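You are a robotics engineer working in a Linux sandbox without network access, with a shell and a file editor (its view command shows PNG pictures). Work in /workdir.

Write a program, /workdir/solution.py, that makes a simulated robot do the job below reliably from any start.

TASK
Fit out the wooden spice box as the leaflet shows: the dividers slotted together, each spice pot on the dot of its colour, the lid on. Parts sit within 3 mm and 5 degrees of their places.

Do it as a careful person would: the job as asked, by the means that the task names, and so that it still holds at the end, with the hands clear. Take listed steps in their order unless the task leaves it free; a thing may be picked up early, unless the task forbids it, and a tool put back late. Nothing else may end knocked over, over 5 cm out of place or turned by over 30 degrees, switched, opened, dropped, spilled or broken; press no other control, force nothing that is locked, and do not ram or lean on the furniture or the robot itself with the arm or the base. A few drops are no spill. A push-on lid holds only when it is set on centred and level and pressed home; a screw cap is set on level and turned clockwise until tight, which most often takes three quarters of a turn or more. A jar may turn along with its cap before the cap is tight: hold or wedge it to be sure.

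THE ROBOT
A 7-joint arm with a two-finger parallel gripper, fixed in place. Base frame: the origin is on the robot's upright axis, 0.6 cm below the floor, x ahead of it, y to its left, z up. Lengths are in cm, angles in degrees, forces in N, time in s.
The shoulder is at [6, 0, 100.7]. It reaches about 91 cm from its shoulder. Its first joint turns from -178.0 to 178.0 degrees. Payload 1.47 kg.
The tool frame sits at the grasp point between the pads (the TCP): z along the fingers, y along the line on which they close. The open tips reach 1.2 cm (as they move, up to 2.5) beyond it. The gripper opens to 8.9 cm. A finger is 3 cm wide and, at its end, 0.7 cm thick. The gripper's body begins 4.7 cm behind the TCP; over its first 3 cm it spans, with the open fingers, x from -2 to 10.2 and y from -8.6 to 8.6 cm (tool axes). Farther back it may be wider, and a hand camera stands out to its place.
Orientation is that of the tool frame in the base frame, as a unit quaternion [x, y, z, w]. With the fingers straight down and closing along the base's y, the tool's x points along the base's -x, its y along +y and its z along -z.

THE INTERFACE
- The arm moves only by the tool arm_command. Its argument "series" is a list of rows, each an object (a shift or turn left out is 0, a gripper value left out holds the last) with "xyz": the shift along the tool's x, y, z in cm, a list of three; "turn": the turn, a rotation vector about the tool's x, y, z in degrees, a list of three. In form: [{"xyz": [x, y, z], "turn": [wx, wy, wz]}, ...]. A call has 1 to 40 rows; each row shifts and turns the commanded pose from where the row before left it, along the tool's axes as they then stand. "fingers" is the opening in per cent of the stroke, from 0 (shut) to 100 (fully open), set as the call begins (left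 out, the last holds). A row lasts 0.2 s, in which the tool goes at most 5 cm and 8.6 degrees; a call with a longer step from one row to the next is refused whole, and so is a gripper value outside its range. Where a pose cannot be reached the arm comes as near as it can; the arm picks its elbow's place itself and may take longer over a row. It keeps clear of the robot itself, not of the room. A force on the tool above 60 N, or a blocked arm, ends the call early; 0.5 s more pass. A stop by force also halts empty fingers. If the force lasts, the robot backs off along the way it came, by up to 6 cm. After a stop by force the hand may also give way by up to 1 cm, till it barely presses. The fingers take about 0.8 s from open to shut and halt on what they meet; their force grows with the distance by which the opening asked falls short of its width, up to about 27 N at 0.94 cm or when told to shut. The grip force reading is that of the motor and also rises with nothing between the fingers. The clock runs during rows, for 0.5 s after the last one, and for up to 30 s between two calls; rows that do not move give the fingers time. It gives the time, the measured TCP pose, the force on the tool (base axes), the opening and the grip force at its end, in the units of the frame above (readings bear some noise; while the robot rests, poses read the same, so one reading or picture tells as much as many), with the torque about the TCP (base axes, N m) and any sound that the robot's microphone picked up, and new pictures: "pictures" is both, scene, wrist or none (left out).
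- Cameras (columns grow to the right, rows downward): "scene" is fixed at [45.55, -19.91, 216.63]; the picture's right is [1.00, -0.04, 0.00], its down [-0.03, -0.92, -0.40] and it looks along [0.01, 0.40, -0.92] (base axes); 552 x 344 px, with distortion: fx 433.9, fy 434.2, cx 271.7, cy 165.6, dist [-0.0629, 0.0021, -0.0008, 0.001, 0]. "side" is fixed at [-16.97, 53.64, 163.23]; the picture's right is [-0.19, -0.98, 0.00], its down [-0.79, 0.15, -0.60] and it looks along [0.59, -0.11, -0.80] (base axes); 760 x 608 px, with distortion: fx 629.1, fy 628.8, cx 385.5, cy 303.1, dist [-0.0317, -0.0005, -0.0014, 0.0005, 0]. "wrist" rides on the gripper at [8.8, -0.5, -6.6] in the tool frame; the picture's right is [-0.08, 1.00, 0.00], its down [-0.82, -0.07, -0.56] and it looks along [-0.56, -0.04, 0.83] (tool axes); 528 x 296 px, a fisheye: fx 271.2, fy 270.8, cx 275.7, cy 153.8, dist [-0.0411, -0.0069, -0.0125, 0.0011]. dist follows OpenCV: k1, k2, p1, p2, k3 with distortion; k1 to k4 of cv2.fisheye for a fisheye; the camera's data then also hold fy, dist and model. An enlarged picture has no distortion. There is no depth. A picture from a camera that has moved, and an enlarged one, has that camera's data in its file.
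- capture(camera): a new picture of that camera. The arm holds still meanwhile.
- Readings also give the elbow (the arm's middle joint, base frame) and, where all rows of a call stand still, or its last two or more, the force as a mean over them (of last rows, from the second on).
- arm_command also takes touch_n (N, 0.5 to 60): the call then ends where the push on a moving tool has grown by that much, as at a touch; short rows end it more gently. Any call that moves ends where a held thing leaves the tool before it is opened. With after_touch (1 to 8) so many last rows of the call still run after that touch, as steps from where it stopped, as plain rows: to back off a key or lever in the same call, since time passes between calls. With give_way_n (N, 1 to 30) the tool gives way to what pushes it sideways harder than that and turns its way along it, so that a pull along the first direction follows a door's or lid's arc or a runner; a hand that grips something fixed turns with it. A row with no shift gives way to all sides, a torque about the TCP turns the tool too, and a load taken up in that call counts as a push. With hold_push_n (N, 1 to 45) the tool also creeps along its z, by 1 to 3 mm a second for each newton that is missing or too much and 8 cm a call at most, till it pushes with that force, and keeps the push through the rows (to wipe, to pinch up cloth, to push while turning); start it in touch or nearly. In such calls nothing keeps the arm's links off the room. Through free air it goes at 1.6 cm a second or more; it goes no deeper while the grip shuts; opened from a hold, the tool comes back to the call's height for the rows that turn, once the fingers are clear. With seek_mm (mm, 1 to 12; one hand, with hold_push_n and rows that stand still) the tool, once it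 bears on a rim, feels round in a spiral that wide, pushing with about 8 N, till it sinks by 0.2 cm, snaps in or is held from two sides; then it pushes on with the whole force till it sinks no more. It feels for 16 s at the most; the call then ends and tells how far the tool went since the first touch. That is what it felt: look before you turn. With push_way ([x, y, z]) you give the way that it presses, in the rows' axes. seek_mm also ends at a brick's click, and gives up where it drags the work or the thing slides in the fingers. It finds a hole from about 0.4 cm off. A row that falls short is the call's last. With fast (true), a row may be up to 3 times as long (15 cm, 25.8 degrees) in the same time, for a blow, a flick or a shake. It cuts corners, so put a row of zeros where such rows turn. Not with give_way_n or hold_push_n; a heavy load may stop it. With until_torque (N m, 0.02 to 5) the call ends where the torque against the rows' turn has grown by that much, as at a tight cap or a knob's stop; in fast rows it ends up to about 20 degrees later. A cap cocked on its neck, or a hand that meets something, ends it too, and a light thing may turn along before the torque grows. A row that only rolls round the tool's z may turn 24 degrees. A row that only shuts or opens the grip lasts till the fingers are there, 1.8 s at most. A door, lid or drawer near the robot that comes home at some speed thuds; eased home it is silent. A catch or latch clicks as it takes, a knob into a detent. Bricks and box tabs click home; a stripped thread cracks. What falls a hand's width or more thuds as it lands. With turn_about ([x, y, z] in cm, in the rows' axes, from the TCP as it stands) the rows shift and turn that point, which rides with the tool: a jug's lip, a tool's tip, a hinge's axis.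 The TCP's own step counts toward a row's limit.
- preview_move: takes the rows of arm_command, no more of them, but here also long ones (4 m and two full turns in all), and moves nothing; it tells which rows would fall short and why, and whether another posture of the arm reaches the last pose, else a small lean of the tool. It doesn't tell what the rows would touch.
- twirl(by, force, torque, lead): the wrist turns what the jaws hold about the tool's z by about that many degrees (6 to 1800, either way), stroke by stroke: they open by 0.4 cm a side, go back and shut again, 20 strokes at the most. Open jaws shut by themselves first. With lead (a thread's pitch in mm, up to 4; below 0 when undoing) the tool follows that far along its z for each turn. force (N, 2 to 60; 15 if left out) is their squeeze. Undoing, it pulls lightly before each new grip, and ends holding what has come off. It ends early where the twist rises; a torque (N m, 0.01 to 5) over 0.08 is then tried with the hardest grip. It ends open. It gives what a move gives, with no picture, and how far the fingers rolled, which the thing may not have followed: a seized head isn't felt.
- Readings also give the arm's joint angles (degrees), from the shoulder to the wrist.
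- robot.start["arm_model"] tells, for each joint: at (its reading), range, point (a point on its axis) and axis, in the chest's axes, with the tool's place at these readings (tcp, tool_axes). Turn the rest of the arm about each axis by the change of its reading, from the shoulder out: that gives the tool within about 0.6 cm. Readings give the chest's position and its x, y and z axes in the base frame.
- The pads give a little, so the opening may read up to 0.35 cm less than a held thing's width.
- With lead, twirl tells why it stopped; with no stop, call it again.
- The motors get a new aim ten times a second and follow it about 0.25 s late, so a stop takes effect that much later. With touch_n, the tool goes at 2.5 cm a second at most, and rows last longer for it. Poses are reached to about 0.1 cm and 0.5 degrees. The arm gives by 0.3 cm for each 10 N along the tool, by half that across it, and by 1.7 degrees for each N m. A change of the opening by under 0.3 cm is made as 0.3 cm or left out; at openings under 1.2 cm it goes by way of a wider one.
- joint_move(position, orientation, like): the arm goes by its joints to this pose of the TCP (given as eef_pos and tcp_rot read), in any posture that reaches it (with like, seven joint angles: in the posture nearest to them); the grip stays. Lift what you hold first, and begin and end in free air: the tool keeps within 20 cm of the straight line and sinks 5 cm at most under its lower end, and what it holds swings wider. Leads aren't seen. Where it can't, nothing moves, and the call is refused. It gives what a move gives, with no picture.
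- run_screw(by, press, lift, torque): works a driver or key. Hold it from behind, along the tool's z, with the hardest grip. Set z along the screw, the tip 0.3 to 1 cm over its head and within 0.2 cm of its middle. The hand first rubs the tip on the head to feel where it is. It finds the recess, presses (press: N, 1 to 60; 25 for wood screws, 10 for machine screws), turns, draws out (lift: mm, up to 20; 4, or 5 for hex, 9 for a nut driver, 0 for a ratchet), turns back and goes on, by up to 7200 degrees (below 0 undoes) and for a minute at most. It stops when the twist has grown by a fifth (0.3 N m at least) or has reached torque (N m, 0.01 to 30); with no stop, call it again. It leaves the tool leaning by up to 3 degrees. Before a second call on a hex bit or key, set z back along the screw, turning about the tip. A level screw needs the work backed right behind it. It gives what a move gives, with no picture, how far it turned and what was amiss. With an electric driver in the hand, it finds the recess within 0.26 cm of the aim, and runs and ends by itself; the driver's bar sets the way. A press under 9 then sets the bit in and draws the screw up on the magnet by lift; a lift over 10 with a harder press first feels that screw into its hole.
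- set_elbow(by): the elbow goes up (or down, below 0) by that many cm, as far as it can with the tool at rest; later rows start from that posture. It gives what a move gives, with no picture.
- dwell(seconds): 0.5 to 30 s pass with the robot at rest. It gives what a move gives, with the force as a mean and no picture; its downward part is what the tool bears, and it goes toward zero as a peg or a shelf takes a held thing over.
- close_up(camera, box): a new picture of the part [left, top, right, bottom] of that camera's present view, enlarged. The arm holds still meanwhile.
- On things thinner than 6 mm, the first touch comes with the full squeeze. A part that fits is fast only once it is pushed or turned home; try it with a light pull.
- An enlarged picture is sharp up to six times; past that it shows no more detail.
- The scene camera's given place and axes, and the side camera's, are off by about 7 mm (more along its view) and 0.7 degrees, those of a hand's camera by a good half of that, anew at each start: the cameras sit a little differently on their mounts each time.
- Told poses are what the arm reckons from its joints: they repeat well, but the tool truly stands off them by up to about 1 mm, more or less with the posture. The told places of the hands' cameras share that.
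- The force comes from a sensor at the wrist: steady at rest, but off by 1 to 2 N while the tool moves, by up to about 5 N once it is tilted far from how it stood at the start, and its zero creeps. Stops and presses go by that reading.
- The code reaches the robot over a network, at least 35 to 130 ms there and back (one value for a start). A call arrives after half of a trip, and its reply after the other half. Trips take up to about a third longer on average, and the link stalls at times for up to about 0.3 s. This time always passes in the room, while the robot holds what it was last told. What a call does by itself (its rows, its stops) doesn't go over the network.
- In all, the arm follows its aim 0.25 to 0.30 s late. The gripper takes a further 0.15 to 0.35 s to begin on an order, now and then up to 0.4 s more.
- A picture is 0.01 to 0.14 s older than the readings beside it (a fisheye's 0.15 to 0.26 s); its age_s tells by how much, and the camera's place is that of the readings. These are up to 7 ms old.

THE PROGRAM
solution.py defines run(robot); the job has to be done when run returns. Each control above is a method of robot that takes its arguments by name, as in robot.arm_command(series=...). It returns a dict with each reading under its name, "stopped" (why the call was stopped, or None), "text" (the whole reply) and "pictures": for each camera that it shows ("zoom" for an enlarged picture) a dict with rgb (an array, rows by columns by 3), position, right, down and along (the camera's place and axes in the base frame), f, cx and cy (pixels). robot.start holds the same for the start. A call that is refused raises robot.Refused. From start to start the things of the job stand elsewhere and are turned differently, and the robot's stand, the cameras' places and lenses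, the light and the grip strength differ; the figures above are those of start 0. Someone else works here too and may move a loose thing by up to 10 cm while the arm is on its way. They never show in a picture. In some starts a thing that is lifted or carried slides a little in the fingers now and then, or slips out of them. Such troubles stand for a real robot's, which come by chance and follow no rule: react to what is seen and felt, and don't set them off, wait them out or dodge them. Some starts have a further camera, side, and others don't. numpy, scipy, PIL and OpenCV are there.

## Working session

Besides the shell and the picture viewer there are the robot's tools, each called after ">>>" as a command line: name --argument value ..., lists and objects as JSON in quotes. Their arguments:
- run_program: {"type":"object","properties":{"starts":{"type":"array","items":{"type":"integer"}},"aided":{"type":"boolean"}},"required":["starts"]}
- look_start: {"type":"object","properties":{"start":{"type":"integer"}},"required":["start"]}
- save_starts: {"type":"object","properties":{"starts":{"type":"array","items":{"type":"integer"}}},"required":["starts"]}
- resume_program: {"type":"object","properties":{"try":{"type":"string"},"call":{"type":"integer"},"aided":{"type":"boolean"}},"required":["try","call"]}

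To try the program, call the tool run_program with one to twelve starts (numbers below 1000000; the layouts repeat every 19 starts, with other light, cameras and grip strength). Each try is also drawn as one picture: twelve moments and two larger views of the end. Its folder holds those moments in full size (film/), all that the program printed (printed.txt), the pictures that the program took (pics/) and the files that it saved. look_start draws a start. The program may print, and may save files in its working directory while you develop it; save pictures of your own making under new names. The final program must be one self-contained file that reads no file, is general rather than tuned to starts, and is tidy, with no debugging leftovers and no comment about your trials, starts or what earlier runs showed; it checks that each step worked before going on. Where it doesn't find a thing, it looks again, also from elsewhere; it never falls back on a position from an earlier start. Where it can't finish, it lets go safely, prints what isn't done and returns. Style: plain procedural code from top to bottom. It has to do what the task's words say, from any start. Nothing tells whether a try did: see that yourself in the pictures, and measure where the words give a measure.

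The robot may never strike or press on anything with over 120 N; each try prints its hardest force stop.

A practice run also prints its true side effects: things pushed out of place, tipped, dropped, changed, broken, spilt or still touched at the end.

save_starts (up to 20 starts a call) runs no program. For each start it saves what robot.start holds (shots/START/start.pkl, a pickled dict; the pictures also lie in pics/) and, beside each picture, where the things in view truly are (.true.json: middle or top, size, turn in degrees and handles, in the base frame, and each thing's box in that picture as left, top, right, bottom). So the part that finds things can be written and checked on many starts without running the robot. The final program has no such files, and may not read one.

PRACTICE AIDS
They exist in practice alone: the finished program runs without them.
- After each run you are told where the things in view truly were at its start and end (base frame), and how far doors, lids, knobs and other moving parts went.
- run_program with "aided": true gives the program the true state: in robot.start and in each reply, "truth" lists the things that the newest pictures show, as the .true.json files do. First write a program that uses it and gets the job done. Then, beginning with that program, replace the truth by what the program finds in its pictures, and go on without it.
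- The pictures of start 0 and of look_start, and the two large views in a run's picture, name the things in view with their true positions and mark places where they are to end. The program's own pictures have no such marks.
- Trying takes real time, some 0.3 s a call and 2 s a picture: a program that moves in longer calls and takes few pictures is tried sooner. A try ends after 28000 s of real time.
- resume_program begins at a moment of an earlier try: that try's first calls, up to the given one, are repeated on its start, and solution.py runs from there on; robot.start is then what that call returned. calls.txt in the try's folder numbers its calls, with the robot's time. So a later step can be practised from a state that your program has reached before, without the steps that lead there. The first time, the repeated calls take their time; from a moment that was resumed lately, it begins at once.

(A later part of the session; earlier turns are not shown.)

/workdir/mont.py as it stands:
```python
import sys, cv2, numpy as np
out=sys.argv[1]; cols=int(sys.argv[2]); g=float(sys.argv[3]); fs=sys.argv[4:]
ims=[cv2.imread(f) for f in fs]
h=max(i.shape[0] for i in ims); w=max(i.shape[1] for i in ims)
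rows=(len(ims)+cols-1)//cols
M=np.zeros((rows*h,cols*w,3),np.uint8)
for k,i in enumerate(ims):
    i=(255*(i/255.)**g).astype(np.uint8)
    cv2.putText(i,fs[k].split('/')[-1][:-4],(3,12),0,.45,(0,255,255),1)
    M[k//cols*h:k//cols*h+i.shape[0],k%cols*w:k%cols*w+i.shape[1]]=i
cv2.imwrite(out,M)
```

View /workdir/pics/a.png

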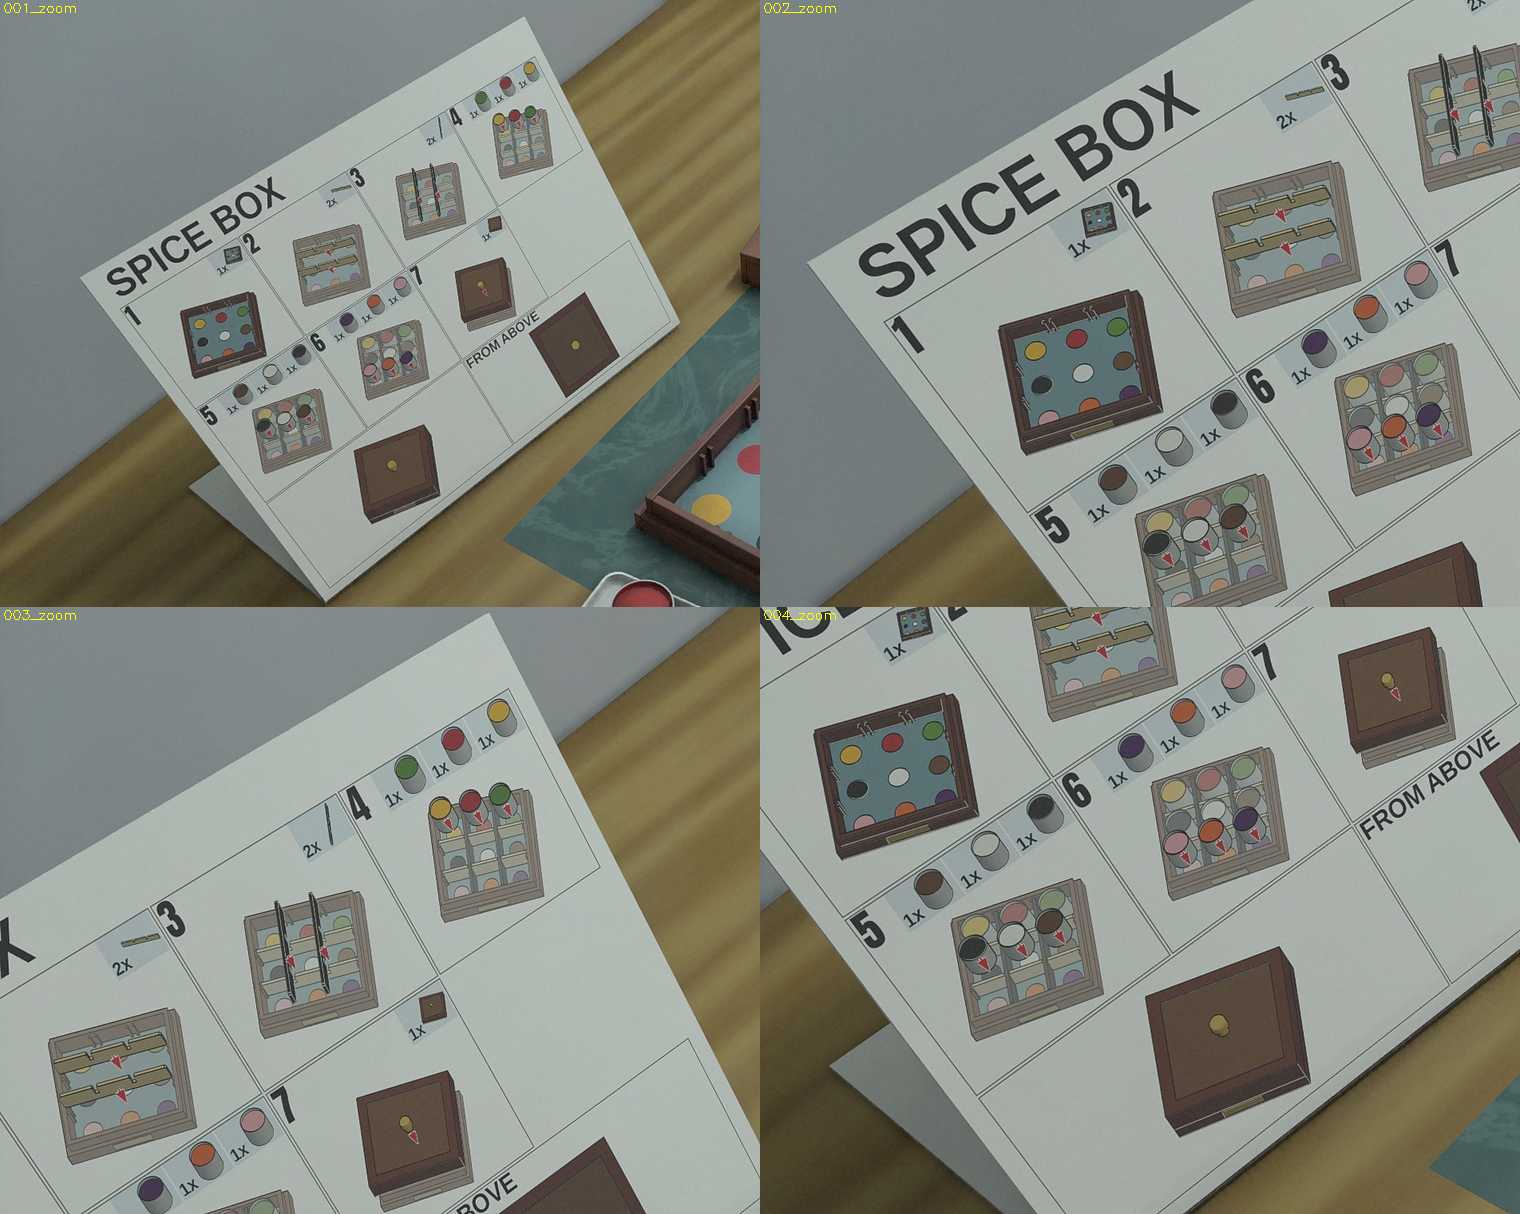

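View /workdir/pics/b.png

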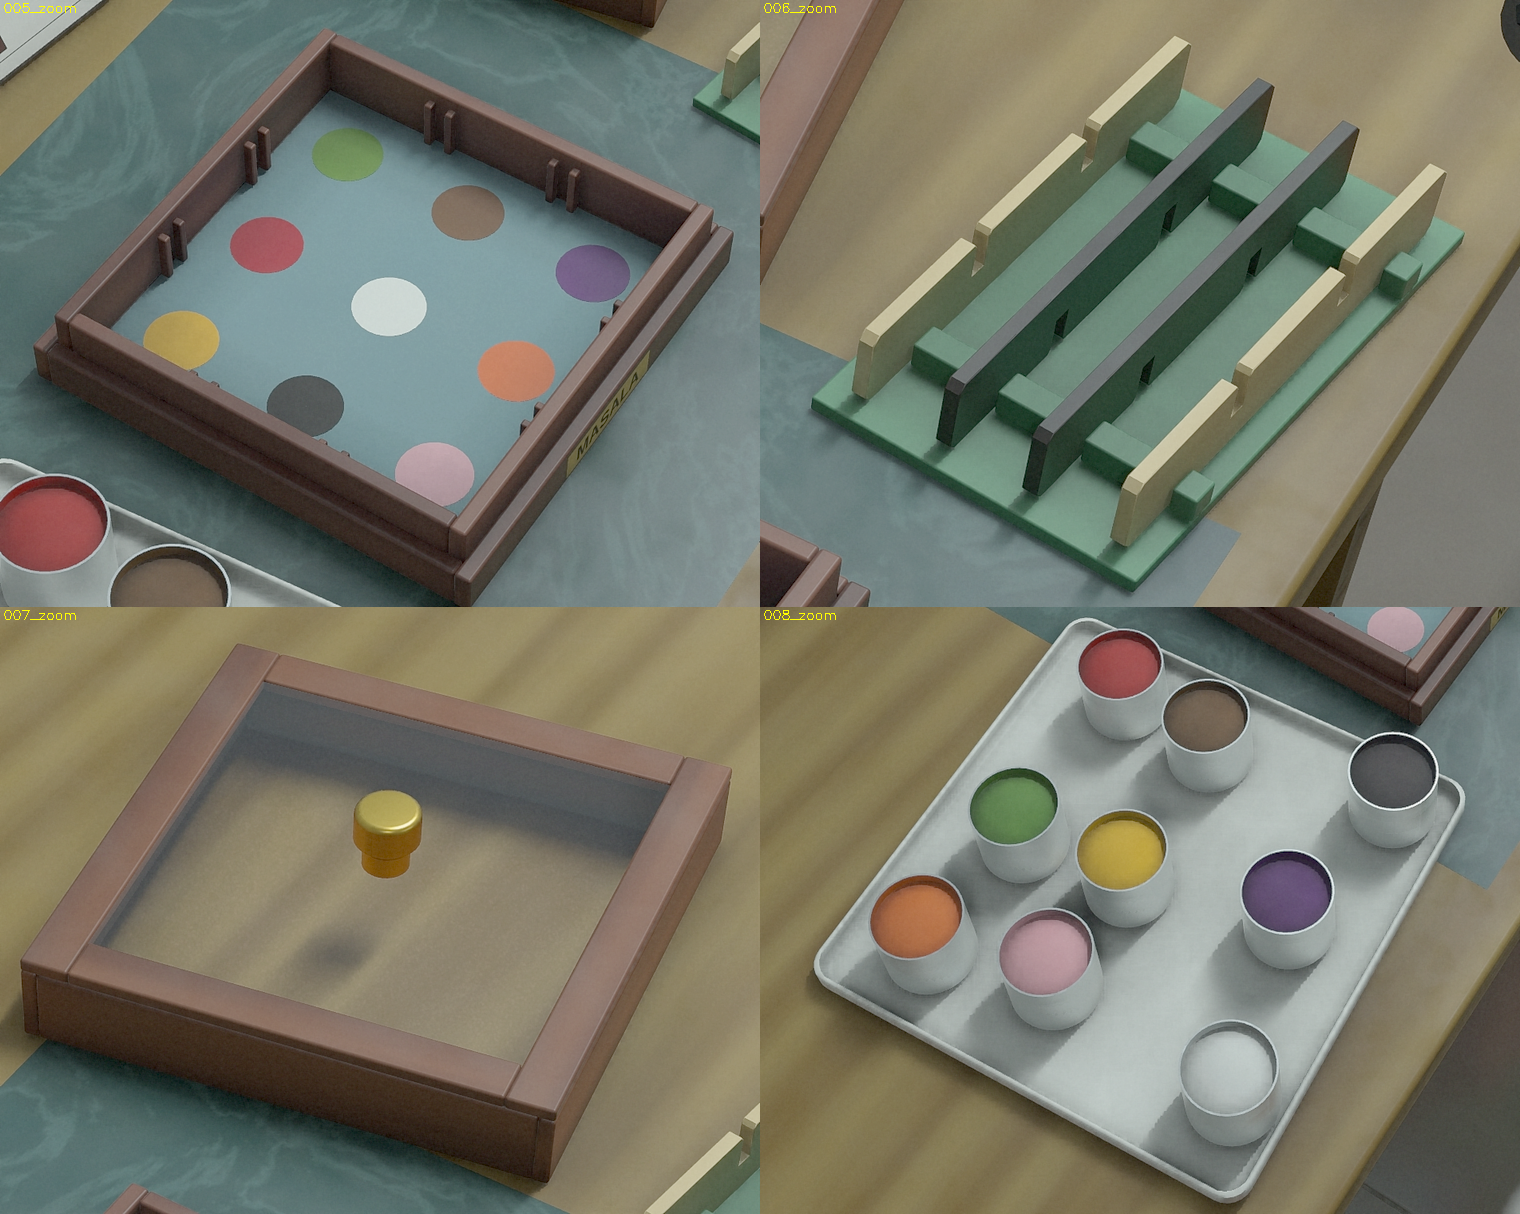

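View /workdir/pics/c.png

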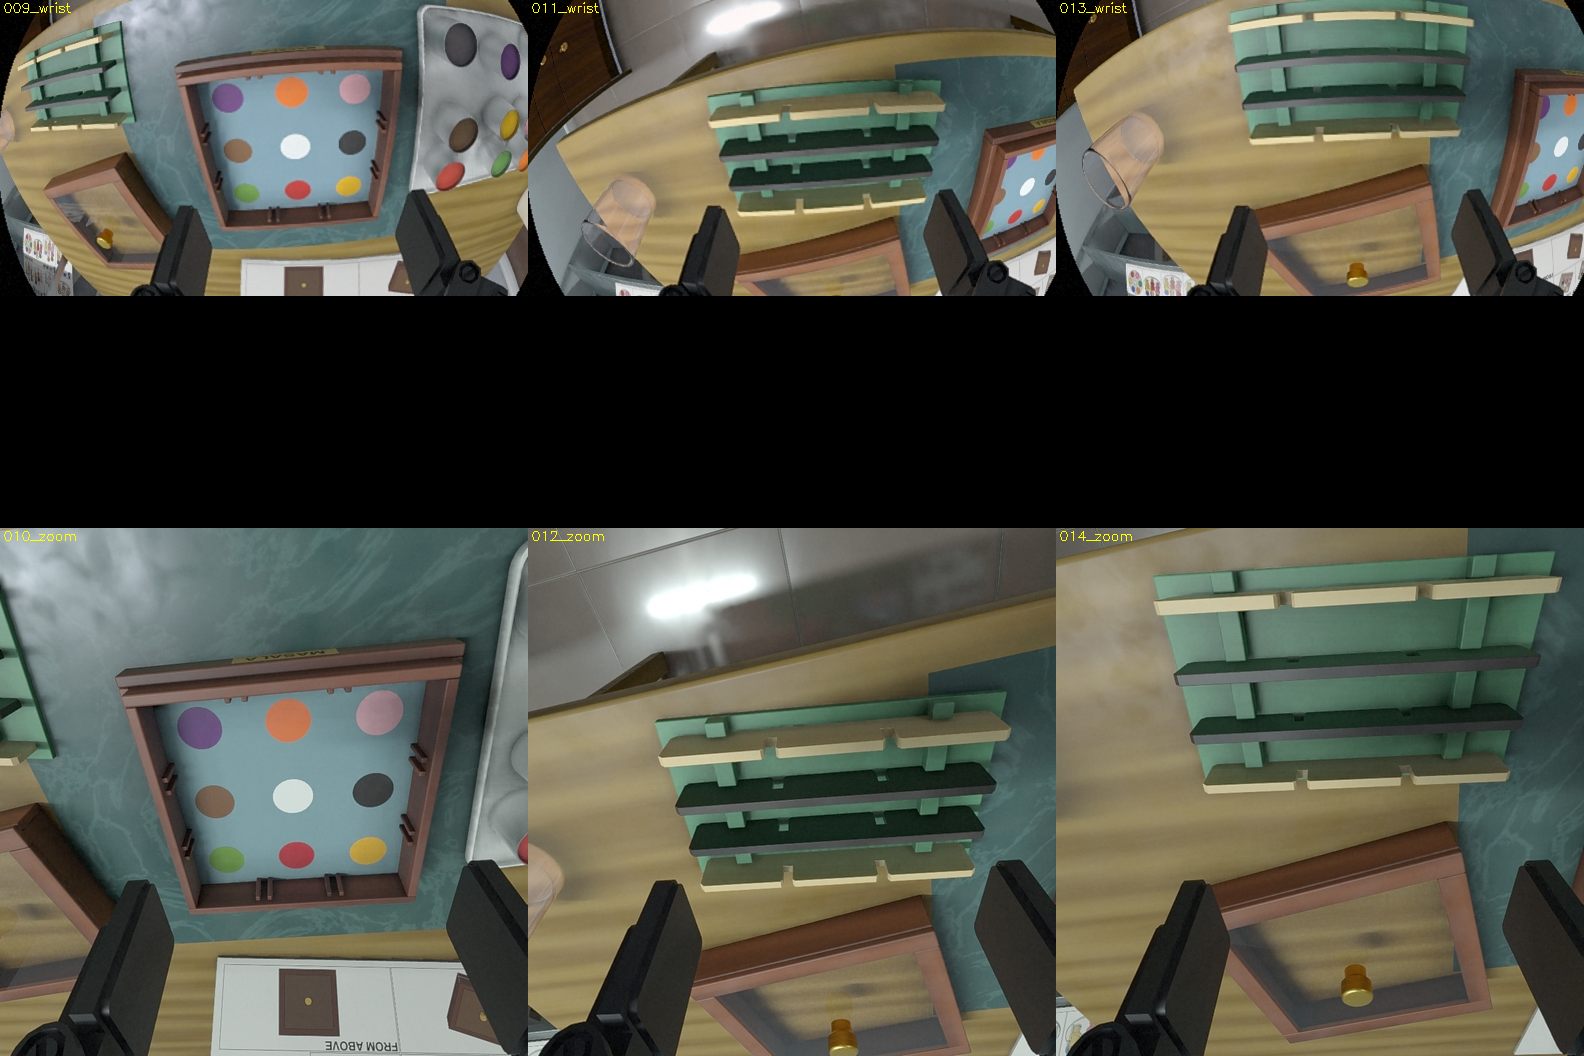

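```bash
cd /workdir; cat > kin.py <<'E'
import numpy as np, pickle
from scipy.spatial.transform import Rotation as Rot
from scipy.optimize import least_squares
def fk(m,q,chest=np.array([0,0,100.7])):
    R=np.eye(3);t=np.zeros(3);pts=[]
    for a,p,q0,qi in zip(m['axis'],m['point'],m['at'],q):
        a=np.array(a)/np.linalg.norm(a);p=np.array(p)
        pts.append(R@p+t+chest)
        Ri=Rot.from_rotvec(a*np.radians(qi-q0)).as_matrix()
        t=t+R@(p-Ri@p);R=R@Ri
    return R@m['tcp']+t+chest,R@np.array(m['tool_axes']).T,pts
def tool(yaw,tilt=0):
    return Rot.from_euler('ZYX',[yaw,-tilt,180],degrees=True).as_matrix()
def ik(m,p,R,q0):
    lo,hi=np.array(m['range']).T
    def f(q):
        pp,RR,_=fk(m,q)
        return np.r_[pp-p,Rot.from_matrix(RR@R.T).as_rotvec(degrees=True)*.3,(q-q0)*1e-3,q[2]*.01]
    r=least_squares(f,np.clip(q0,lo+1,hi-1),bounds=(lo,hi))
    return r.x,np.linalg.norm(r.fun[:6])
if __name__=='__main__':
    np.set_printoptions(precision=1,suppress=True)
    for s in range(19):
        d=pickle.load(open(f'shots/{s}/start.pkl','rb'));print(s,d['joint angles'])
    m=d['arm_model']
    print(fk(m,np.zeros(7)))
    for r,z,t in [(25,79,0),(30,79,0),(50,79,0),(70,79,0),(72,79,0),(74,79,5),(75,79,10),(78,80,20),(80,80,25),(82,80,30),(84,80,35),(84,80,40),(87,80,50),(88,80,60),(45,80,50),(40,110,30),(70,90,0)]:
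        print(r,z,t,*ik(m,np.array([6+r,0,z]),tool(0,t),np.array([0,20,0,90,0,70,0.])))
E
python3 kin.py
```

```text
0 [73.5, -35.7, -39.3, 118.7, -21.7, 90.3, -140.4]
1 [29.3, -4.7, -1.9, 117.6, -0.3, 67.2, -152.5]
2 [64.6, -10.9, 0.0, 124.1, 0.0, 66.8, -115.4]
3 [71.8, -6.3, 2.1, 115.5, 0.2, 70.8, -106.1]
4 [67.9, -12.1, 0.3, 113.3, 0.1, 78.8, -111.8]
5 [61.8, -15.1, 2.6, 117.0, 0.7, 78.1, -115.9]
6 [52.9, -13.8, -17.0, 112.8, -4.1, 80.4, -142.9]
7 [87.3, -19.8, -56.6, 122.7, -17.6, 69.4, -141.3]
8 [85.9, -44.7, -56.4, 127.9, -36.2, 82.6, -135.7]
9 [70.0, -41.7, -38.7, 127.5, -24.6, 87.6, -139.8]
10 [55.1, 3.5, 1.4, 98.9, -0.1, 77.7, -123.5]
11 [79.1, -43.1, -51.6, 113.9, -32.5, 95.2, -147.0]
12 [92.5, -41.4, -60.3, 117.2, -35.0, 87.1, -137.9]
13 [81.0, -11.1, 0.6, 116.3, 0.0, 74.8, -98.4]
14 [-26.2, -2.2, -0.6, 112.2, 0.0, 70.0, 153.2]
15 [58.1, -17.6, -38.5, 126.0, -11.7, 68.3, -154.7]
16 [77.0, -37.3, -61.2, 122.9, -32.8, 79.3, -151.6]
17 [46.2, -3.1, 1.3, 113.1, 0.1, 70.1, -132.4]
18 [67.2, -14.7, -1.0, 120.6, -0.3, 74.0, -113.7]
(array([ -4.1,  -0. , 188.9]), array([[-1.,  0.,  0.],
       [-0., -1., -0.],
       [ 0., -0.,  1.]]), [array([  6. ,   0. , 100.7]), array([  6. ,   0. , 100.7]), array([  6.,   0., 130.]), array([ 11.3,   0. , 130. ]), array([  3.5,   0. , 164.2]), array([  3.5,   0. , 164.2]), array([ -4.1,   0. , 173.9])])
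25 79 0 [ -0.  -21.8  -0.  172.7   0.   29.1  -0. ] 0.0005487509022600238
30 79 0 [ -0.  -10.8  -0.  163.2   0.   27.5  -0. ] 0.0004982343232253649
50 79 0 [ -0.   21.1  -0.  121.5   0.   37.5   0. ] 0.0002980229214657718
70 79 0 [-0.  60.1 -0.  54.3  0.  65.6  0. ] 0.0006223533974177412
72 79 0 [-0.  70.2 -0.  35.8  0.  74.   0. ] 0.0023373988070034195
74 79 5 [-0.  69.7 -0.  38.   0.  67.3  0. ] 0.001797242144914245
75 79 10 [-0.  64.7 -0.  48.7  0.  56.6  0. ] 0.0007349276488188693
78 80 20 [-0.  62.7 -0.  54.7  0.  42.6  0. ] 0.0003718686042154136
80 80 25 [-0.  65.1 -0.  52.8 -0.  37.2  0. ] 0.00037200052898112614
82 80 30 [-0.  68.3 -0.  49.4 -0.  32.3  0. ] 0.00042245904170358197
84 80 35 [-0.  72.8 -0.  43.8 -0.  28.3  0. ] 0.0005906022031565594
84 80 40 [-0.  69.6 -0.  53.  -0.  17.4  0. ] 0.00031208367778159994
87 80 50 [-0.  79.8 -0.  40.7 -0.   9.5  0. ] 0.0006460245656252871
88 80 60 [-0.  87.2 -0.  34.  -0.  -1.2  0. ] 0.001190003162753837
45 80 50 [ -0.   25.3  -0.  161.    0.  -56.3  -0. ] 0.0009520835766625604
40 110 30 [ -0.  -38.3  -0.  140.    0.   48.3  -0. ] 0.00043478723168332043
70 90 0 [-0.  56.7 -0.  42.4  0.  81.   0. ] 0.0014056198369173769
```

>>> save_starts --starts '[100,101,102,103,104,105,106,107,108,109,110,111,112,113,114,115,116,117,118]'

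```text
shots/100: start.pkl, pics/000_scene.true.json, pics/000_wrist.true.json, pics/000_side.true.json
shots/101: start.pkl, pics/000_scene.true.json, pics/000_wrist.true.json, pics/000_side.true.json
shots/102: start.pkl, pics/000_scene.true.json, pics/000_wrist.true.json, pics/000_side.true.json
shots/103: start.pkl, pics/000_scene.true.json, pics/000_wrist.true.json, pics/000_side.true.json
shots/104: start.pkl, pics/000_scene.true.json, pics/000_wrist.true.json, pics/000_side.true.json
shots/105: start.pkl, pics/000_scene.true.json, pics/000_wrist.true.json, pics/000_side.true.json
shots/106: start.pkl, pics/000_scene.true.json, pics/000_wrist.true.json, pics/000_side.true.json
shots/107: start.pkl, pics/000_scene.true.json, pics/000_wrist.true.json, pics/000_side.true.json
shots/108: start.pkl, pics/000_scene.true.json, pics/000_wrist.true.json, pics/000_side.true.json
shots/109: start.pkl, pics/000_scene.true.json, pics/000_wrist.true.json, pics/000_side.true.json
shots/110: start.pkl, pics/000_scene.true.json, pics/000_wrist.true.json, pics/000_side.true.json
shots/111: start.pkl, pics/000_scene.true.json, pics/000_wrist.true.json, pics/000_side.true.json
shots/112: start.pkl, pics/000_scene.true.json, pics/000_wrist.true.json, pics/000_side.true.json
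shots/113: start.pkl, pics/000_scene.true.json, pics/000_wrist.true.json, pics/000_side.true.json
shots/114: start.pkl, pics/000_scene.true.json, pics/000_wrist.true.json, pics/000_side.true.json
shots/115: start.pkl, pics/000_scene.true.json, pics/000_wrist.true.json, pics/000_side.true.json
shots/116: start.pkl, pics/000_scene.true.json, pics/000_wrist.true.json, pics/000_side.true.json
shots/117: start.pkl, pics/000_scene.true.json, pics/000_wrist.true.json, pics/000_side.true.json
shots/118: start.pkl, pics/000_scene.true.json, pics/000_wrist.true.json, pics/000_side.true.json
```

```bash
cd /workdir; cat > cam.py <<'E'
import numpy as np, cv2, json, pickle
def axes(p):
    A=np.array([p['right'],p['down'],p['along']],float)
    u,_,v=np.linalg.svd(A);return u@v
def project(p,X):
    c=(np.asarray(X,float)-p['position'])@axes(p).T
    z=np.maximum(c[...,2],1e-3);x=c[...,0]/z;y=c[...,1]/z
    if p.get('model')=='fisheye':
        k=p['dist'];r=np.hypot(x,y)+1e-12;t=np.arctan(r);t2=t*t
        s=t*(1+t2*(k[0]+t2*(k[1]+t2*(k[2]+t2*k[3]))))/r;x,y=x*s,y*s
    elif p.get('model'):
        k=p['dist'];r2=x*x+y*y;s=1+r2*(k[0]+r2*(k[1]+r2*k[4]))
        x,y=x*s+2*k[2]*x*y+k[3]*(r2+2*x*x),y*s+k[2]*(r2+2*y*y)+2*k[3]*x*y
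    return np.stack([p['f']*x+p['cx'],p.get('fy',p['f'])*y+p['cy']],-1)
def plan(p,c,yaw,half,res):
    g=np.arange(-half,half,1/res)+.5/res;u,v=np.meshgrid(g,-g);a=np.radians(yaw)
    X=np.stack([c[0]+u*np.cos(a)-v*np.sin(a),c[1]+u*np.sin(a)+v*np.cos(a),0*u+c[2]],-1)
    return cv2.remap(p['rgb'],project(p,X).astype(np.float32),None,cv2.INTER_LINEAR)
def load(f):
    p=json.load(open(f+'.json'));p['rgb']=cv2.imread(f+'.png')[:,:,::-1].copy();p['position']=np.array(p['position']);return p
def truth(s):
    th={}
    for c in ['wrist','side','scene']:
        try: t=json.load(open(f'/workdir/shots/{s}/pics/000_{c}.true.json'))['things']
        except: continue
        for x in t: th[(x['name'],tuple(x.get('centre',[])))]=x
    return list(th.values())
E
python3 - <<'E'
from cam import *
ims=[];sizes=set();rel=[]
for s in list(range(19))+list(range(100,119)):
    d=pickle.load(open(f'shots/{s}/start.pkl','rb'));T=truth(s)
    b=[x for x in T if x['name']=='wooden spice box'][0]
    for x in T:
        if 'tray' not in x['name']: sizes.add((x['name'].split()[-1],tuple(x['size'])))
    a=np.radians(b['yaw']);R=np.array([[np.cos(a),np.sin(a)],[-np.sin(a),np.cos(a)]])
    f=lambda n:R@(np.mean([x['centre'][:2] for x in T if x['name'].endswith(n)],0)-b['centre'][:2])
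    l=[x for x in T if x['name'].endswith('lid')][0]
    if s>=100: print(s,s%19,list(d['pictures'])[2:],b['centre'],b['yaw'],'lid',f('lid').round(),l['yaw']-b['yaw'],round(np.hypot(l['centre'][0]-6,l['centre'][1])),'div',f('divider').round(),'pots',f('pot').round(),max(x['tilt'] for x in T))
    p=d['pictures'].get('side',d['pictures']['scene'])
    im=plan(p,np.array(b['centre'])-[0,0,1.4],b['yaw'],14,6)
    ims.append((255*(im/255)**.6).astype(np.uint8)[:,:,::-1])
ims+= [ims[0]*0]*2
cv2.imwrite('pics/a.png',np.vstack([np.hstack(ims[i*8:i*8+8]) for i in range(5)]))
print(sizes)
E
```

```text
100 5 ['side'] [54.5, 26.2, 76.2] -49.0 lid [30. 10.] 0.0 76 div [ 25. -13.] pots [-29.  -2.] 0
101 6 ['side'] [55.3, 21.9, 76.9] -49.0 lid [32. 10.] 12.0 78 div [ 29. -13.] pots [-30.  -5.] 0
102 7 ['side'] [64.7, 24.5, 76.6] -51.0 lid [29. 12.] -18.0 87 div [ 27. -12.] pots [-30.  -2.] 0
103 8 ['side'] [63.5, 24.6, 75.6] -48.0 lid [28.  9.] 0.0 84 div [ 32. -13.] pots [-28.  -2.] 0
104 9 ['side'] [47.5, -31.8, 76.8] -94.0 lid [27. 10.] 2.0 77 div [ 28. -11.] pots [-33.  -4.] 0
105 10 ['side'] [60.9, 29.0, 75.8] -48.0 lid [29.  7.] -6.0 81 div [ 25. -13.] pots [-31.   0.] 0
106 11 ['side'] [48.5, -25.5, 76.6] -92.0 lid [29. 13.] 1.0 77 div [ 25. -11.] pots [-32.  -5.] 0
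107 12 ['side'] [48.0, -14.4, 75.4] -89.0 lid [29.  9.] -3.0 67 div [ 26. -12.] pots [-30.  -2.] 0
108 13 ['side'] [55.0, 33.2, 76.9] -40.0 lid [30. 11.] -3.0 82 div [ 27. -12.] pots [-28.  -4.] 0
109 14 ['side'] [47.1, -20.8, 76.0] -86.0 lid [28.  8.] -2.0 70 div [ 26. -14.] pots [-32.  -0.] 0
110 15 ['side'] [52.2, 21.7, 77.0] -41.0 lid [29.  8.] -8.0 73 div [ 26. -14.] pots [-31.   0.] 0
111 16 ['side'] [49.8, -8.5, 76.5] -84.0 lid [28. 12.] 4.0 69 div [ 29. -12.] pots [-31.  -3.] 0
112 17 ['side'] [44.3, 36.1, 76.4] -39.0 lid [28. 12.] 1.0 73 div [ 28. -12.] pots [-29.  -2.] 0
113 18 ['side'] [55.2, 31.2, 76.1] -45.0 lid [30. 10.] -1.0 80 div [ 28. -12.] pots [-30.  -3.] 0
114 0 ['side'] [53.1, 39.1, 76.6] -45.0 lid [32. 12.] 10.0 82 div [ 29. -13.] pots [-28.  -5.] 0
115 1 ['side'] [62.0, 21.6, 76.5] -37.0 lid [29.  6.] -3.0 83 div [ 25. -16.] pots [-30.   1.] 0
116 2 ['side'] [56.6, 19.5, 77.0] -42.0 lid [29. 12.] 15.0 80 div [ 30. -13.] pots [-30.  -6.] 0
117 3 ['side'] [47.5, 26.4, 76.8] -47.0 lid [27. 12.] -4.0 70 div [ 32. -11.] pots [-30.  -4.] 0
118 4 ['side'] [57.2, 19.9, 75.5] -46.0 lid [25. 11.] 6.0 77 div [ 30. -11.] pots [-31.  -7.] 0
{('box', (22.7, 22.7, 4.0)), ('rest', (21.0, 12.8, 1.6)), ('divider', (19.3, 0.6, 3.0)), ('lid', (22.7, 22.7, 6.5)), ('pot', (4.9, 4.9, 4.4))}
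```

View /workdir/pics/a.png

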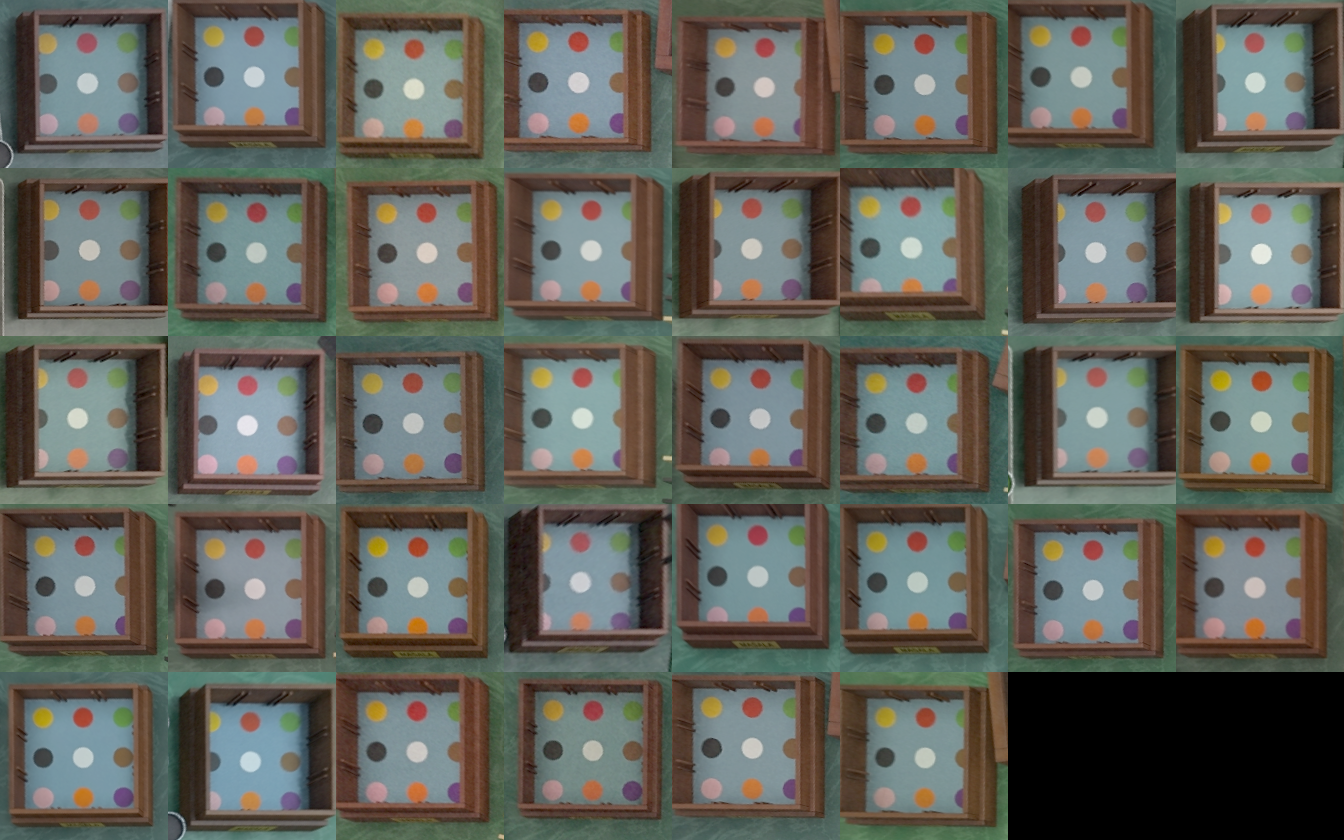

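```bash
cd /workdir
cat > solution.py <<'E'
import numpy as np, cv2, pickle
from scipy.spatial.transform import Rotation as Rot

def tool(yaw,tilt=0):
    return Rot.from_euler('ZYX',[yaw,-tilt,180],degrees=True)

def run(robot):
    st=[robot.start];log=[]
    np.set_printoptions(precision=2,suppress=True)
    def rec(n,r):
        log.append((n,{k:v for k,v in r.items() if k!='pictures'},{c:{a:b for a,b in p.items() if a!='rgb'} for c,p in r['pictures'].items()}))
        pickle.dump(log,open('log.pkl','wb'))
    def err(n,p,R):
        r=st[0];rec(n,r)
        print(n,np.array(r['eef_pos'])-p,(Rot.from_quat(r['tcp_rot'])*R.inv()).as_rotvec(degrees=True),r['joint angles'],r['force'],r['stopped'],r['time'])
    def move(p,R,pad=0,**k):
        r=st[0]
        p0=np.array(r['eef_pos']);R0=Rot.from_quat(r['tcp_rot'])
        rv=(R0.inv()*R).as_rotvec(degrees=True)
        n=int(max(np.linalg.norm(p-p0)/4,np.linalg.norm(rv)/8))+1
        rows=[]
        for i in range(n):
            Ri=R0*Rot.from_rotvec(rv*i/n,degrees=True)
            rows.append({'xyz':list(Ri.inv().apply((p-p0)/n)),'turn':list(rv/n)})
        st[0]=robot.arm_command(series=rows+[{}]*pad,**k)
        err('move',p,R)
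    def z(b,n):
        r=robot.close_up(camera='wrist',box=b);rec(n,r)
    def view(c,yaw,lean,d,pad=0):
        R=tool(yaw,lean)
        p=c-R.apply(np.array([8.8,-.5,-6.6])+d*np.array([-.56,-.04,.83]))
        move(p,R,pad);return p,R
    T={t['name']:t for t in robot.start['truth']}
    b=np.array(T['wooden spice box']['centre'])-[0,0,1.4];y=T['wooden spice box']['yaw']+90
    p=np.array(robot.start['eef_pos']);p[2]=110
    az=np.degrees(np.arctan2(p[1],p[0]-6))
    st[0]=robot.joint_move(position=list(p),orientation=list(tool(az,20).as_quat()),like=[az,-30,0,130,0,60,0]);err('jm',p,tool(az,20))
    p,R=view(b,y,33,32)
    for i in range(2):
        st[0]=robot.dwell(seconds=.5);err('dwell',p,R)
    for i in range(3):
        st[0]=robot.arm_command(series=[{}]);err('zero',p,R)
    for i in range(2): move(p,R)
    for i in range(3):
        st[0]=robot.arm_command(series=[{'xyz':[.03,0,0],'turn':[0,0,.1]}]);err('tiny',p,R)
    r=robot.capture(camera='wrist');rec('cap',r);print(r['text'])
    z([130,10,420,290],'box')
    for a,l,d in [(y+90,33,32),(y+90,10,30),(y,0,28),(y-90,10,30),(y-90,33,40),(y,50,30)]:
        view(b,a,l,d,2);z([130,10,420,290],'box')
        r=robot.capture(camera='wrist');rec('cap',r)
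    ex=np.array([np.cos(np.radians(y-90)),np.sin(np.radians(y-90)),0]);ey=np.cross([0,0,1],ex)
    view(b+ex*9.7+ey*3.35+[0,0,2.5],y,33,20,2);z([130,10,420,290],'rib');z([236,114,316,194],'rib')
    view(b+ex*9.7+ey*3.35+[0,0,2.5],y+90,-15,20,2);z([130,10,420,290],'rib');z([236,114,316,194],'rib')
    c=np.array(T['divider rest']['centre'])+[0,0,2.8]
    view(c,y+90,20,28,2);z([130,10,420,290],'div')
    view(c,y,33,26,2);z([130,10,420,290],'div')
    view(c,y-170,-25,26,2);z([130,10,420,290],'div');z([266,94,396,214],'div')
    c=np.array(T['spice box lid']['centre'])
    view(c+[0,0,5],y-170,10,33,2);z([130,10,420,290],'lid')
    view(b,y,33,40)
    view(c,y-25,55,35,2);z([130,10,420,290],'lid')
    view(b,y,33,40)
    c=np.mean([t['centre'] for t in robot.start['truth'] if 'pot' in t['name']],0)
    view(c,y,33,35,2);z([130,10,420,290],'pots')
    for f in [60,25,0]:
        st[0]=robot.arm_command(series=[{}],fingers=f,pictures='wrist');rec('f',st[0]);print(f,st[0]['width'],st[0]['grip_force'],st[0]['time'])
        s=robot.start['pictures']['side'];c=np.array([s['right'],s['down'],s['along']])@(np.array(st[0]['eef_pos'])-s['position']);u,v=s['f']*c[:2]/c[2]+[s['cx'],s['cy']]
        rec('side',robot.close_up(camera='side',box=[int(u-120),int(v-100),int(u+120),int(v+100)]))
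    print(' '*2000)
E
```

```text
(no output)
```

>>> run_program --starts '[0]' --aided true

```text
start 0: the program ran to its end; ended at 65 s after 59 calls; force stops 0; side effects: none; picture: runs/004_start0/film.png
truly, at the start (base frame, cm): wooden spice box middle [53.1, 39.1, 76.6], turned -45.0 degrees; pale divider middle [60.5, 6.8, 76.7], turned 128.0 degrees; dark divider middle [63.2, 8.9, 76.7], turned 128.0 degrees; pale divider middle [68.5, 13.1, 76.7], turned -52.0 degrees; dark divider middle [65.9, 11.0, 76.7], turned -52.0 degrees; yellow spice pot middle [29.9, 56.9, 77.2], turned 14.0 degrees; red spice pot middle [41.7, 55.5, 77.2], turned -169.0 degrees; green spice pot middle [33.7, 62.2, 77.2], turned -30.0 degrees; black spice pot middle [31.7, 41.9, 77.2], turned 106.0 degrees; white spice pot middle [17.1, 53.3, 77.2], turned -47.0 degrees; brown spice pot middle [37.3, 51.3, 77.2], turned 62.0 degrees; pink spice pot middle [24.9, 61.4, 77.2], turned 107.0 degrees; orange spice pot middle [28.2, 67.7, 77.2], turned 132.0 degrees; purple spice pot middle [25.8, 48.8, 77.2], turned 49.0 degrees; spice box lid middle [84.2, 25.5, 77.9], turned -35.0 degrees; divider rest middle [64.5, 9.9, 75.4], turned -52.0 degrees
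truly, at the end (base frame, cm): wooden spice box middle [53.1, 39.1, 76.6], turned -45.0 degrees; pale divider middle [60.5, 6.8, 76.7], turned 128.0 degrees; dark divider middle [63.2, 8.9, 76.7], turned 128.0 degrees; pale divider middle [68.5, 13.1, 76.7], turned -52.0 degrees; dark divider middle [65.9, 11.0, 76.7], turned -52.0 degrees; yellow spice pot middle [29.9, 56.9, 77.2], turned 14.0 degrees; red spice pot middle [41.7, 55.5, 77.2], turned -169.0 degrees; green spice pot middle [33.7, 62.2, 77.2], turned -30.0 degrees; black spice pot middle [31.7, 41.9, 77.2], turned 106.0 degrees; white spice pot middle [17.1, 53.3, 77.2], turned -47.0 degrees; brown spice pot middle [37.3, 51.3, 77.2], turned 62.0 degrees; pink spice pot middle [24.9, 61.4, 77.2], turned 107.0 degrees; orange spice pot middle [28.2, 67.7, 77.2], turned 132.0 degrees; purple spice pot middle [25.8, 48.8, 77.2], turned 49.0 degrees; spice box lid middle [84.2, 25.5, 77.9], turned -35.0 degrees; white parts tray middle [30.0, 55.8, 75.3], turned -39.0 degrees
  0.16 -0.15] [76.8, 51.2, -90.4, 78.0, -103.3, -76.1, 129.7] [0.2, 0.0, -0.7] None 52.3
move [ 0.05  0.05 -0.09] [ 0.34 -0.26  0.15] [54.0, 56.5, -79.2, 88.2, -72.5, -52.1, 109.3] [-0.1, 0.5, -0.7] None 54.8
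move [0.09 0.03 0.06] [-0.04  0.07 -0.26] [76.8, 50.4, -89.3, 78.1, -104.3, -75.1, 129.9] [0.2, 0.4, -0.3] None 57.1
move [-0.08 -0.02  0.11] [-0.    0.17 -0.07] [117.5, 61.2, -101.8, 86.3, -107.4, -71.2, 159.4] [-0.1, 0.3, -0.1] None 59.8
60 5.26 0.1 61.5
25 2.18 0.1 63.2
0 0.0 22.1 64.7
```

```bash
cd /workdir/runs/004_start0; cat printed.txt | cut -c1-200; cd pics; ls *.png | tr '\n' ' '; python3 /workdir/mont.py /workdir/pics/a.png 3 0.7 $(ls *zoom.png | head -9); python3 /workdir/mont.py /workdir/pics/b.png 3 0.7 $(ls *zoom.png | tail -n +10 | head -9); python3 /workdir/mont.py /workdir/pics/c.png 3 0.7 $(ls *zoom.png | tail -n 3) $(ls *wrist.png | tail -n 3)
```

```text
jm [-0.03 -0.01  0.02] [-0.01 -0.03  0.05] [17.3, -41.8, 0.0, 137.1, 0.0, 64.7, -0.1] [-0.1, 0.3, 0.0] None 3.6
move [ 0.02  0.01 -0.07] [-0.18  0.22  0.01] [30.7, 4.1, 6.8, 125.5, 11.9, 18.3, -17.9] [-0.1, -0.2, -0.4] None 5.9
dwell [ 0.01  0.01 -0.06] [-0.1   0.25  0.14] [30.7, 4.1, 6.9, 125.5, 12.1, 18.2, -18.1] [0.0, 0.2, -0.2] None 7.0
dwell [ 0.01  0.02 -0.06] [-0.1   0.25  0.14] [30.7, 4.1, 6.9, 125.5, 12.1, 18.2, -18.1] [0.0, 0.0, -0.3] None 8.2
zero [ 0.01  0.02 -0.06] [-0.1   0.25  0.14] [30.7, 4.1, 6.9, 125.5, 12.1, 18.2, -18.1] [0.0, -0.1, -0.3] None 9.1
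zero [ 0.02  0.02 -0.06] [-0.1   0.25  0.14] [30.7, 4.1, 6.9, 125.5, 12.1, 18.2, -18.1] [0.1, 0.0, -0.2] None 10.0
zero [ 0.01  0.02 -0.06] [-0.1   0.25  0.14] [30.7, 4.1, 6.9, 125.5, 12.1, 18.2, -18.1] [0.1, 0.0, -0.3] None 10.9
move [0.03 0.02 0.07] [-0.08 -0.34 -0.42] [31.0, 3.9, 6.7, 125.9, 10.6, 17.5, -16.5] [0.1, 0.3, -0.3] None 11.8
move [ 0.01  0.02 -0.1 ] [-0.1   0.25  0.14] [30.6, 4.1, 6.9, 125.6, 12.1, 18.2, -18.1] [0.0, 0.0, -0.2] None 12.7
tiny [ 0.02  0.02 -0.08] [-0.1   0.25  0.14] [30.6, 4.1, 6.9, 125.6, 12.1, 18.2, -18.1] [0.0, 0.0, -0.2] None 13.7
tiny [ 0.03 -0.    0.06] [0.46 0.21 0.08] [30.4, 4.0, 7.1, 125.7, 13.4, 17.9, -19.1] [-0.1, 0.0, -0.3] None 14.6
tiny [0.02 0.01 0.04] [0.46 0.21 0.08] [30.5, 4.0, 7.1, 125.7, 13.3, 17.9, -19.1] [0.0, 0.0, -0.4] None 15.5
taken
move [-0.01  0.03 -0.09] [-0.05  0.09  0.03] [16.2, 44.7, 17.1, 58.0, 19.7, 88.2, -107.7] [-0.1, -0.3, 0.5] None 19.3
move [ 0.01 -0.03  0.07] [-0.33 -0.05 -0.19] [32.2, 33.5, 12.1, 75.0, 3.3, 72.6, -93.5] [-0.2, 0.2, 0.3] None 21.3
move [ 0.02  0.04 -0.01] [ 0.49 -0.29  0.18] [41.8, 48.3, -5.8, 54.4, 4.6, 77.1, -8.3] [-0.2, 0.1, 0.1] None 25.2
move [ 0.05 -0.02 -0.02] [-0.01  0.44 -0.13] [61.0, 28.6, -29.0, 86.6, 4.1, 66.7, 78.8] [-0.2, 0.2, 0.1] None 29.0
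move [-0.05  0.06 -0.01] [ 0.14 -0.36  0.21] [80.6, 28.3, -35.5, 76.6, -17.4, 81.7, 96.0] [-0.2, 0.5, -0.1] None 31.2
move [-0.07 -0.01  0.02] [-0.54  0.14 -0.08] [89.9, 10.6, -69.7, 143.0, -58.2, -29.6, 46.0] [0.0, 0.2, -0.3] None 35.7
move [-0.01  0.01  0.01] [ 0.21  0.02 -0.17] [53.8, 49.3, -53.6, 84.7, -104.6, -50.6, 110.5] [-0.1, 0.1, -0.4] None 38.0
move [ 0.51 -4.92  0.38] [ 33.37   0.17 -52.52] [39.2, 73.7, -63.6, 27.2, -110.2, -77.9, 114.5] [0.3, 0.0, 0.1] None 40.2
move [-4.48 20.34 -8.25] [ -1.11  -9.85 -51.56] [34.8, 73.9, -62.2, 23.6, -109.6, -81.0, 108.6] [0.2, -0.2, 0.3] None 41.5
move [ 0.03 -0.08 -0.03] [ 0.14  0.11 -0.06] [24.1, 40.7, -49.6, 85.2, -112.2, -64.6, 90.5] [0.0, 0.2, -0.2] None 44.3
move [2.96 2.37 2.  ] [-23.96 -28.34  66.77] [40.6, 60.8, -83.5, 95.8, -92.4, -83.7, 175.4] [-0.1, 0.3, 0.0] None 47.8
move [-19.75 -18.02 -13.7 ] [ 12.66 -27.76  75.74] [40.6, 60.7, -83.4, 95.8, -92.4, -83.6, 175.2] [-0.1, 0.3, -0.1] None 49.0
move [0.02 0.01 0.16] [-0.12  0.16 -0.15] [76.8, 51.2, -90.4, 78.0, -103.3, -76.1, 129.7] [0.2, 0.0, -0.7] None 52.3
move [ 0.05  0.05 -0.09] [ 0.34 -0.26  0.15] [54.0, 56.5, -79.2, 88.2, -72.5, -52.1, 109.3] [-0.1, 0.5, -0.7] None 54.8
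move [0.09 0.03 0.06] [-0.04  0.07 -0.26] [76.8, 50.4, -89.3, 78.1, -104.3, -75.1, 129.9] [0.2, 0.4, -0.3] None 57.1
move [-0.08 -0.02  0.11] [-0.    0.17 -0.07] [117.5, 61.2, -101.8, 86.3, -107.4, -71.2, 159.4] [-0.1, 0.3, -0.1] None 59.8
60 5.26 0.1 61.5
25 2.18 0.1 63.2
0 0.0 22.1 64.7
                                                                                                                                                                                                        
000_scene.png 000_side.png 000_wrist.png 015_wrist.png 016_zoom.png 019_zoom.png 020_wrist.png 022_zoom.png 023_wrist.png 026_zoom.png 027_wrist.png 029_zoom.png 030_wrist.png 033_zoom.png 034_wrist.png 036_zoom.png 037_wrist.png 040_zoom.png 041_zoom.png 043_zoom.png 044_zoom.png 046_zoom.png 049_zoom.png 051_zoom.png 052_zoom.png 054_zoom.png 058_zoom.png 062_zoom.png 063_wrist.png 064_zoom.png 065_wrist.png 066_zoom.png 067_wrist.png 068_zoom.png 
```

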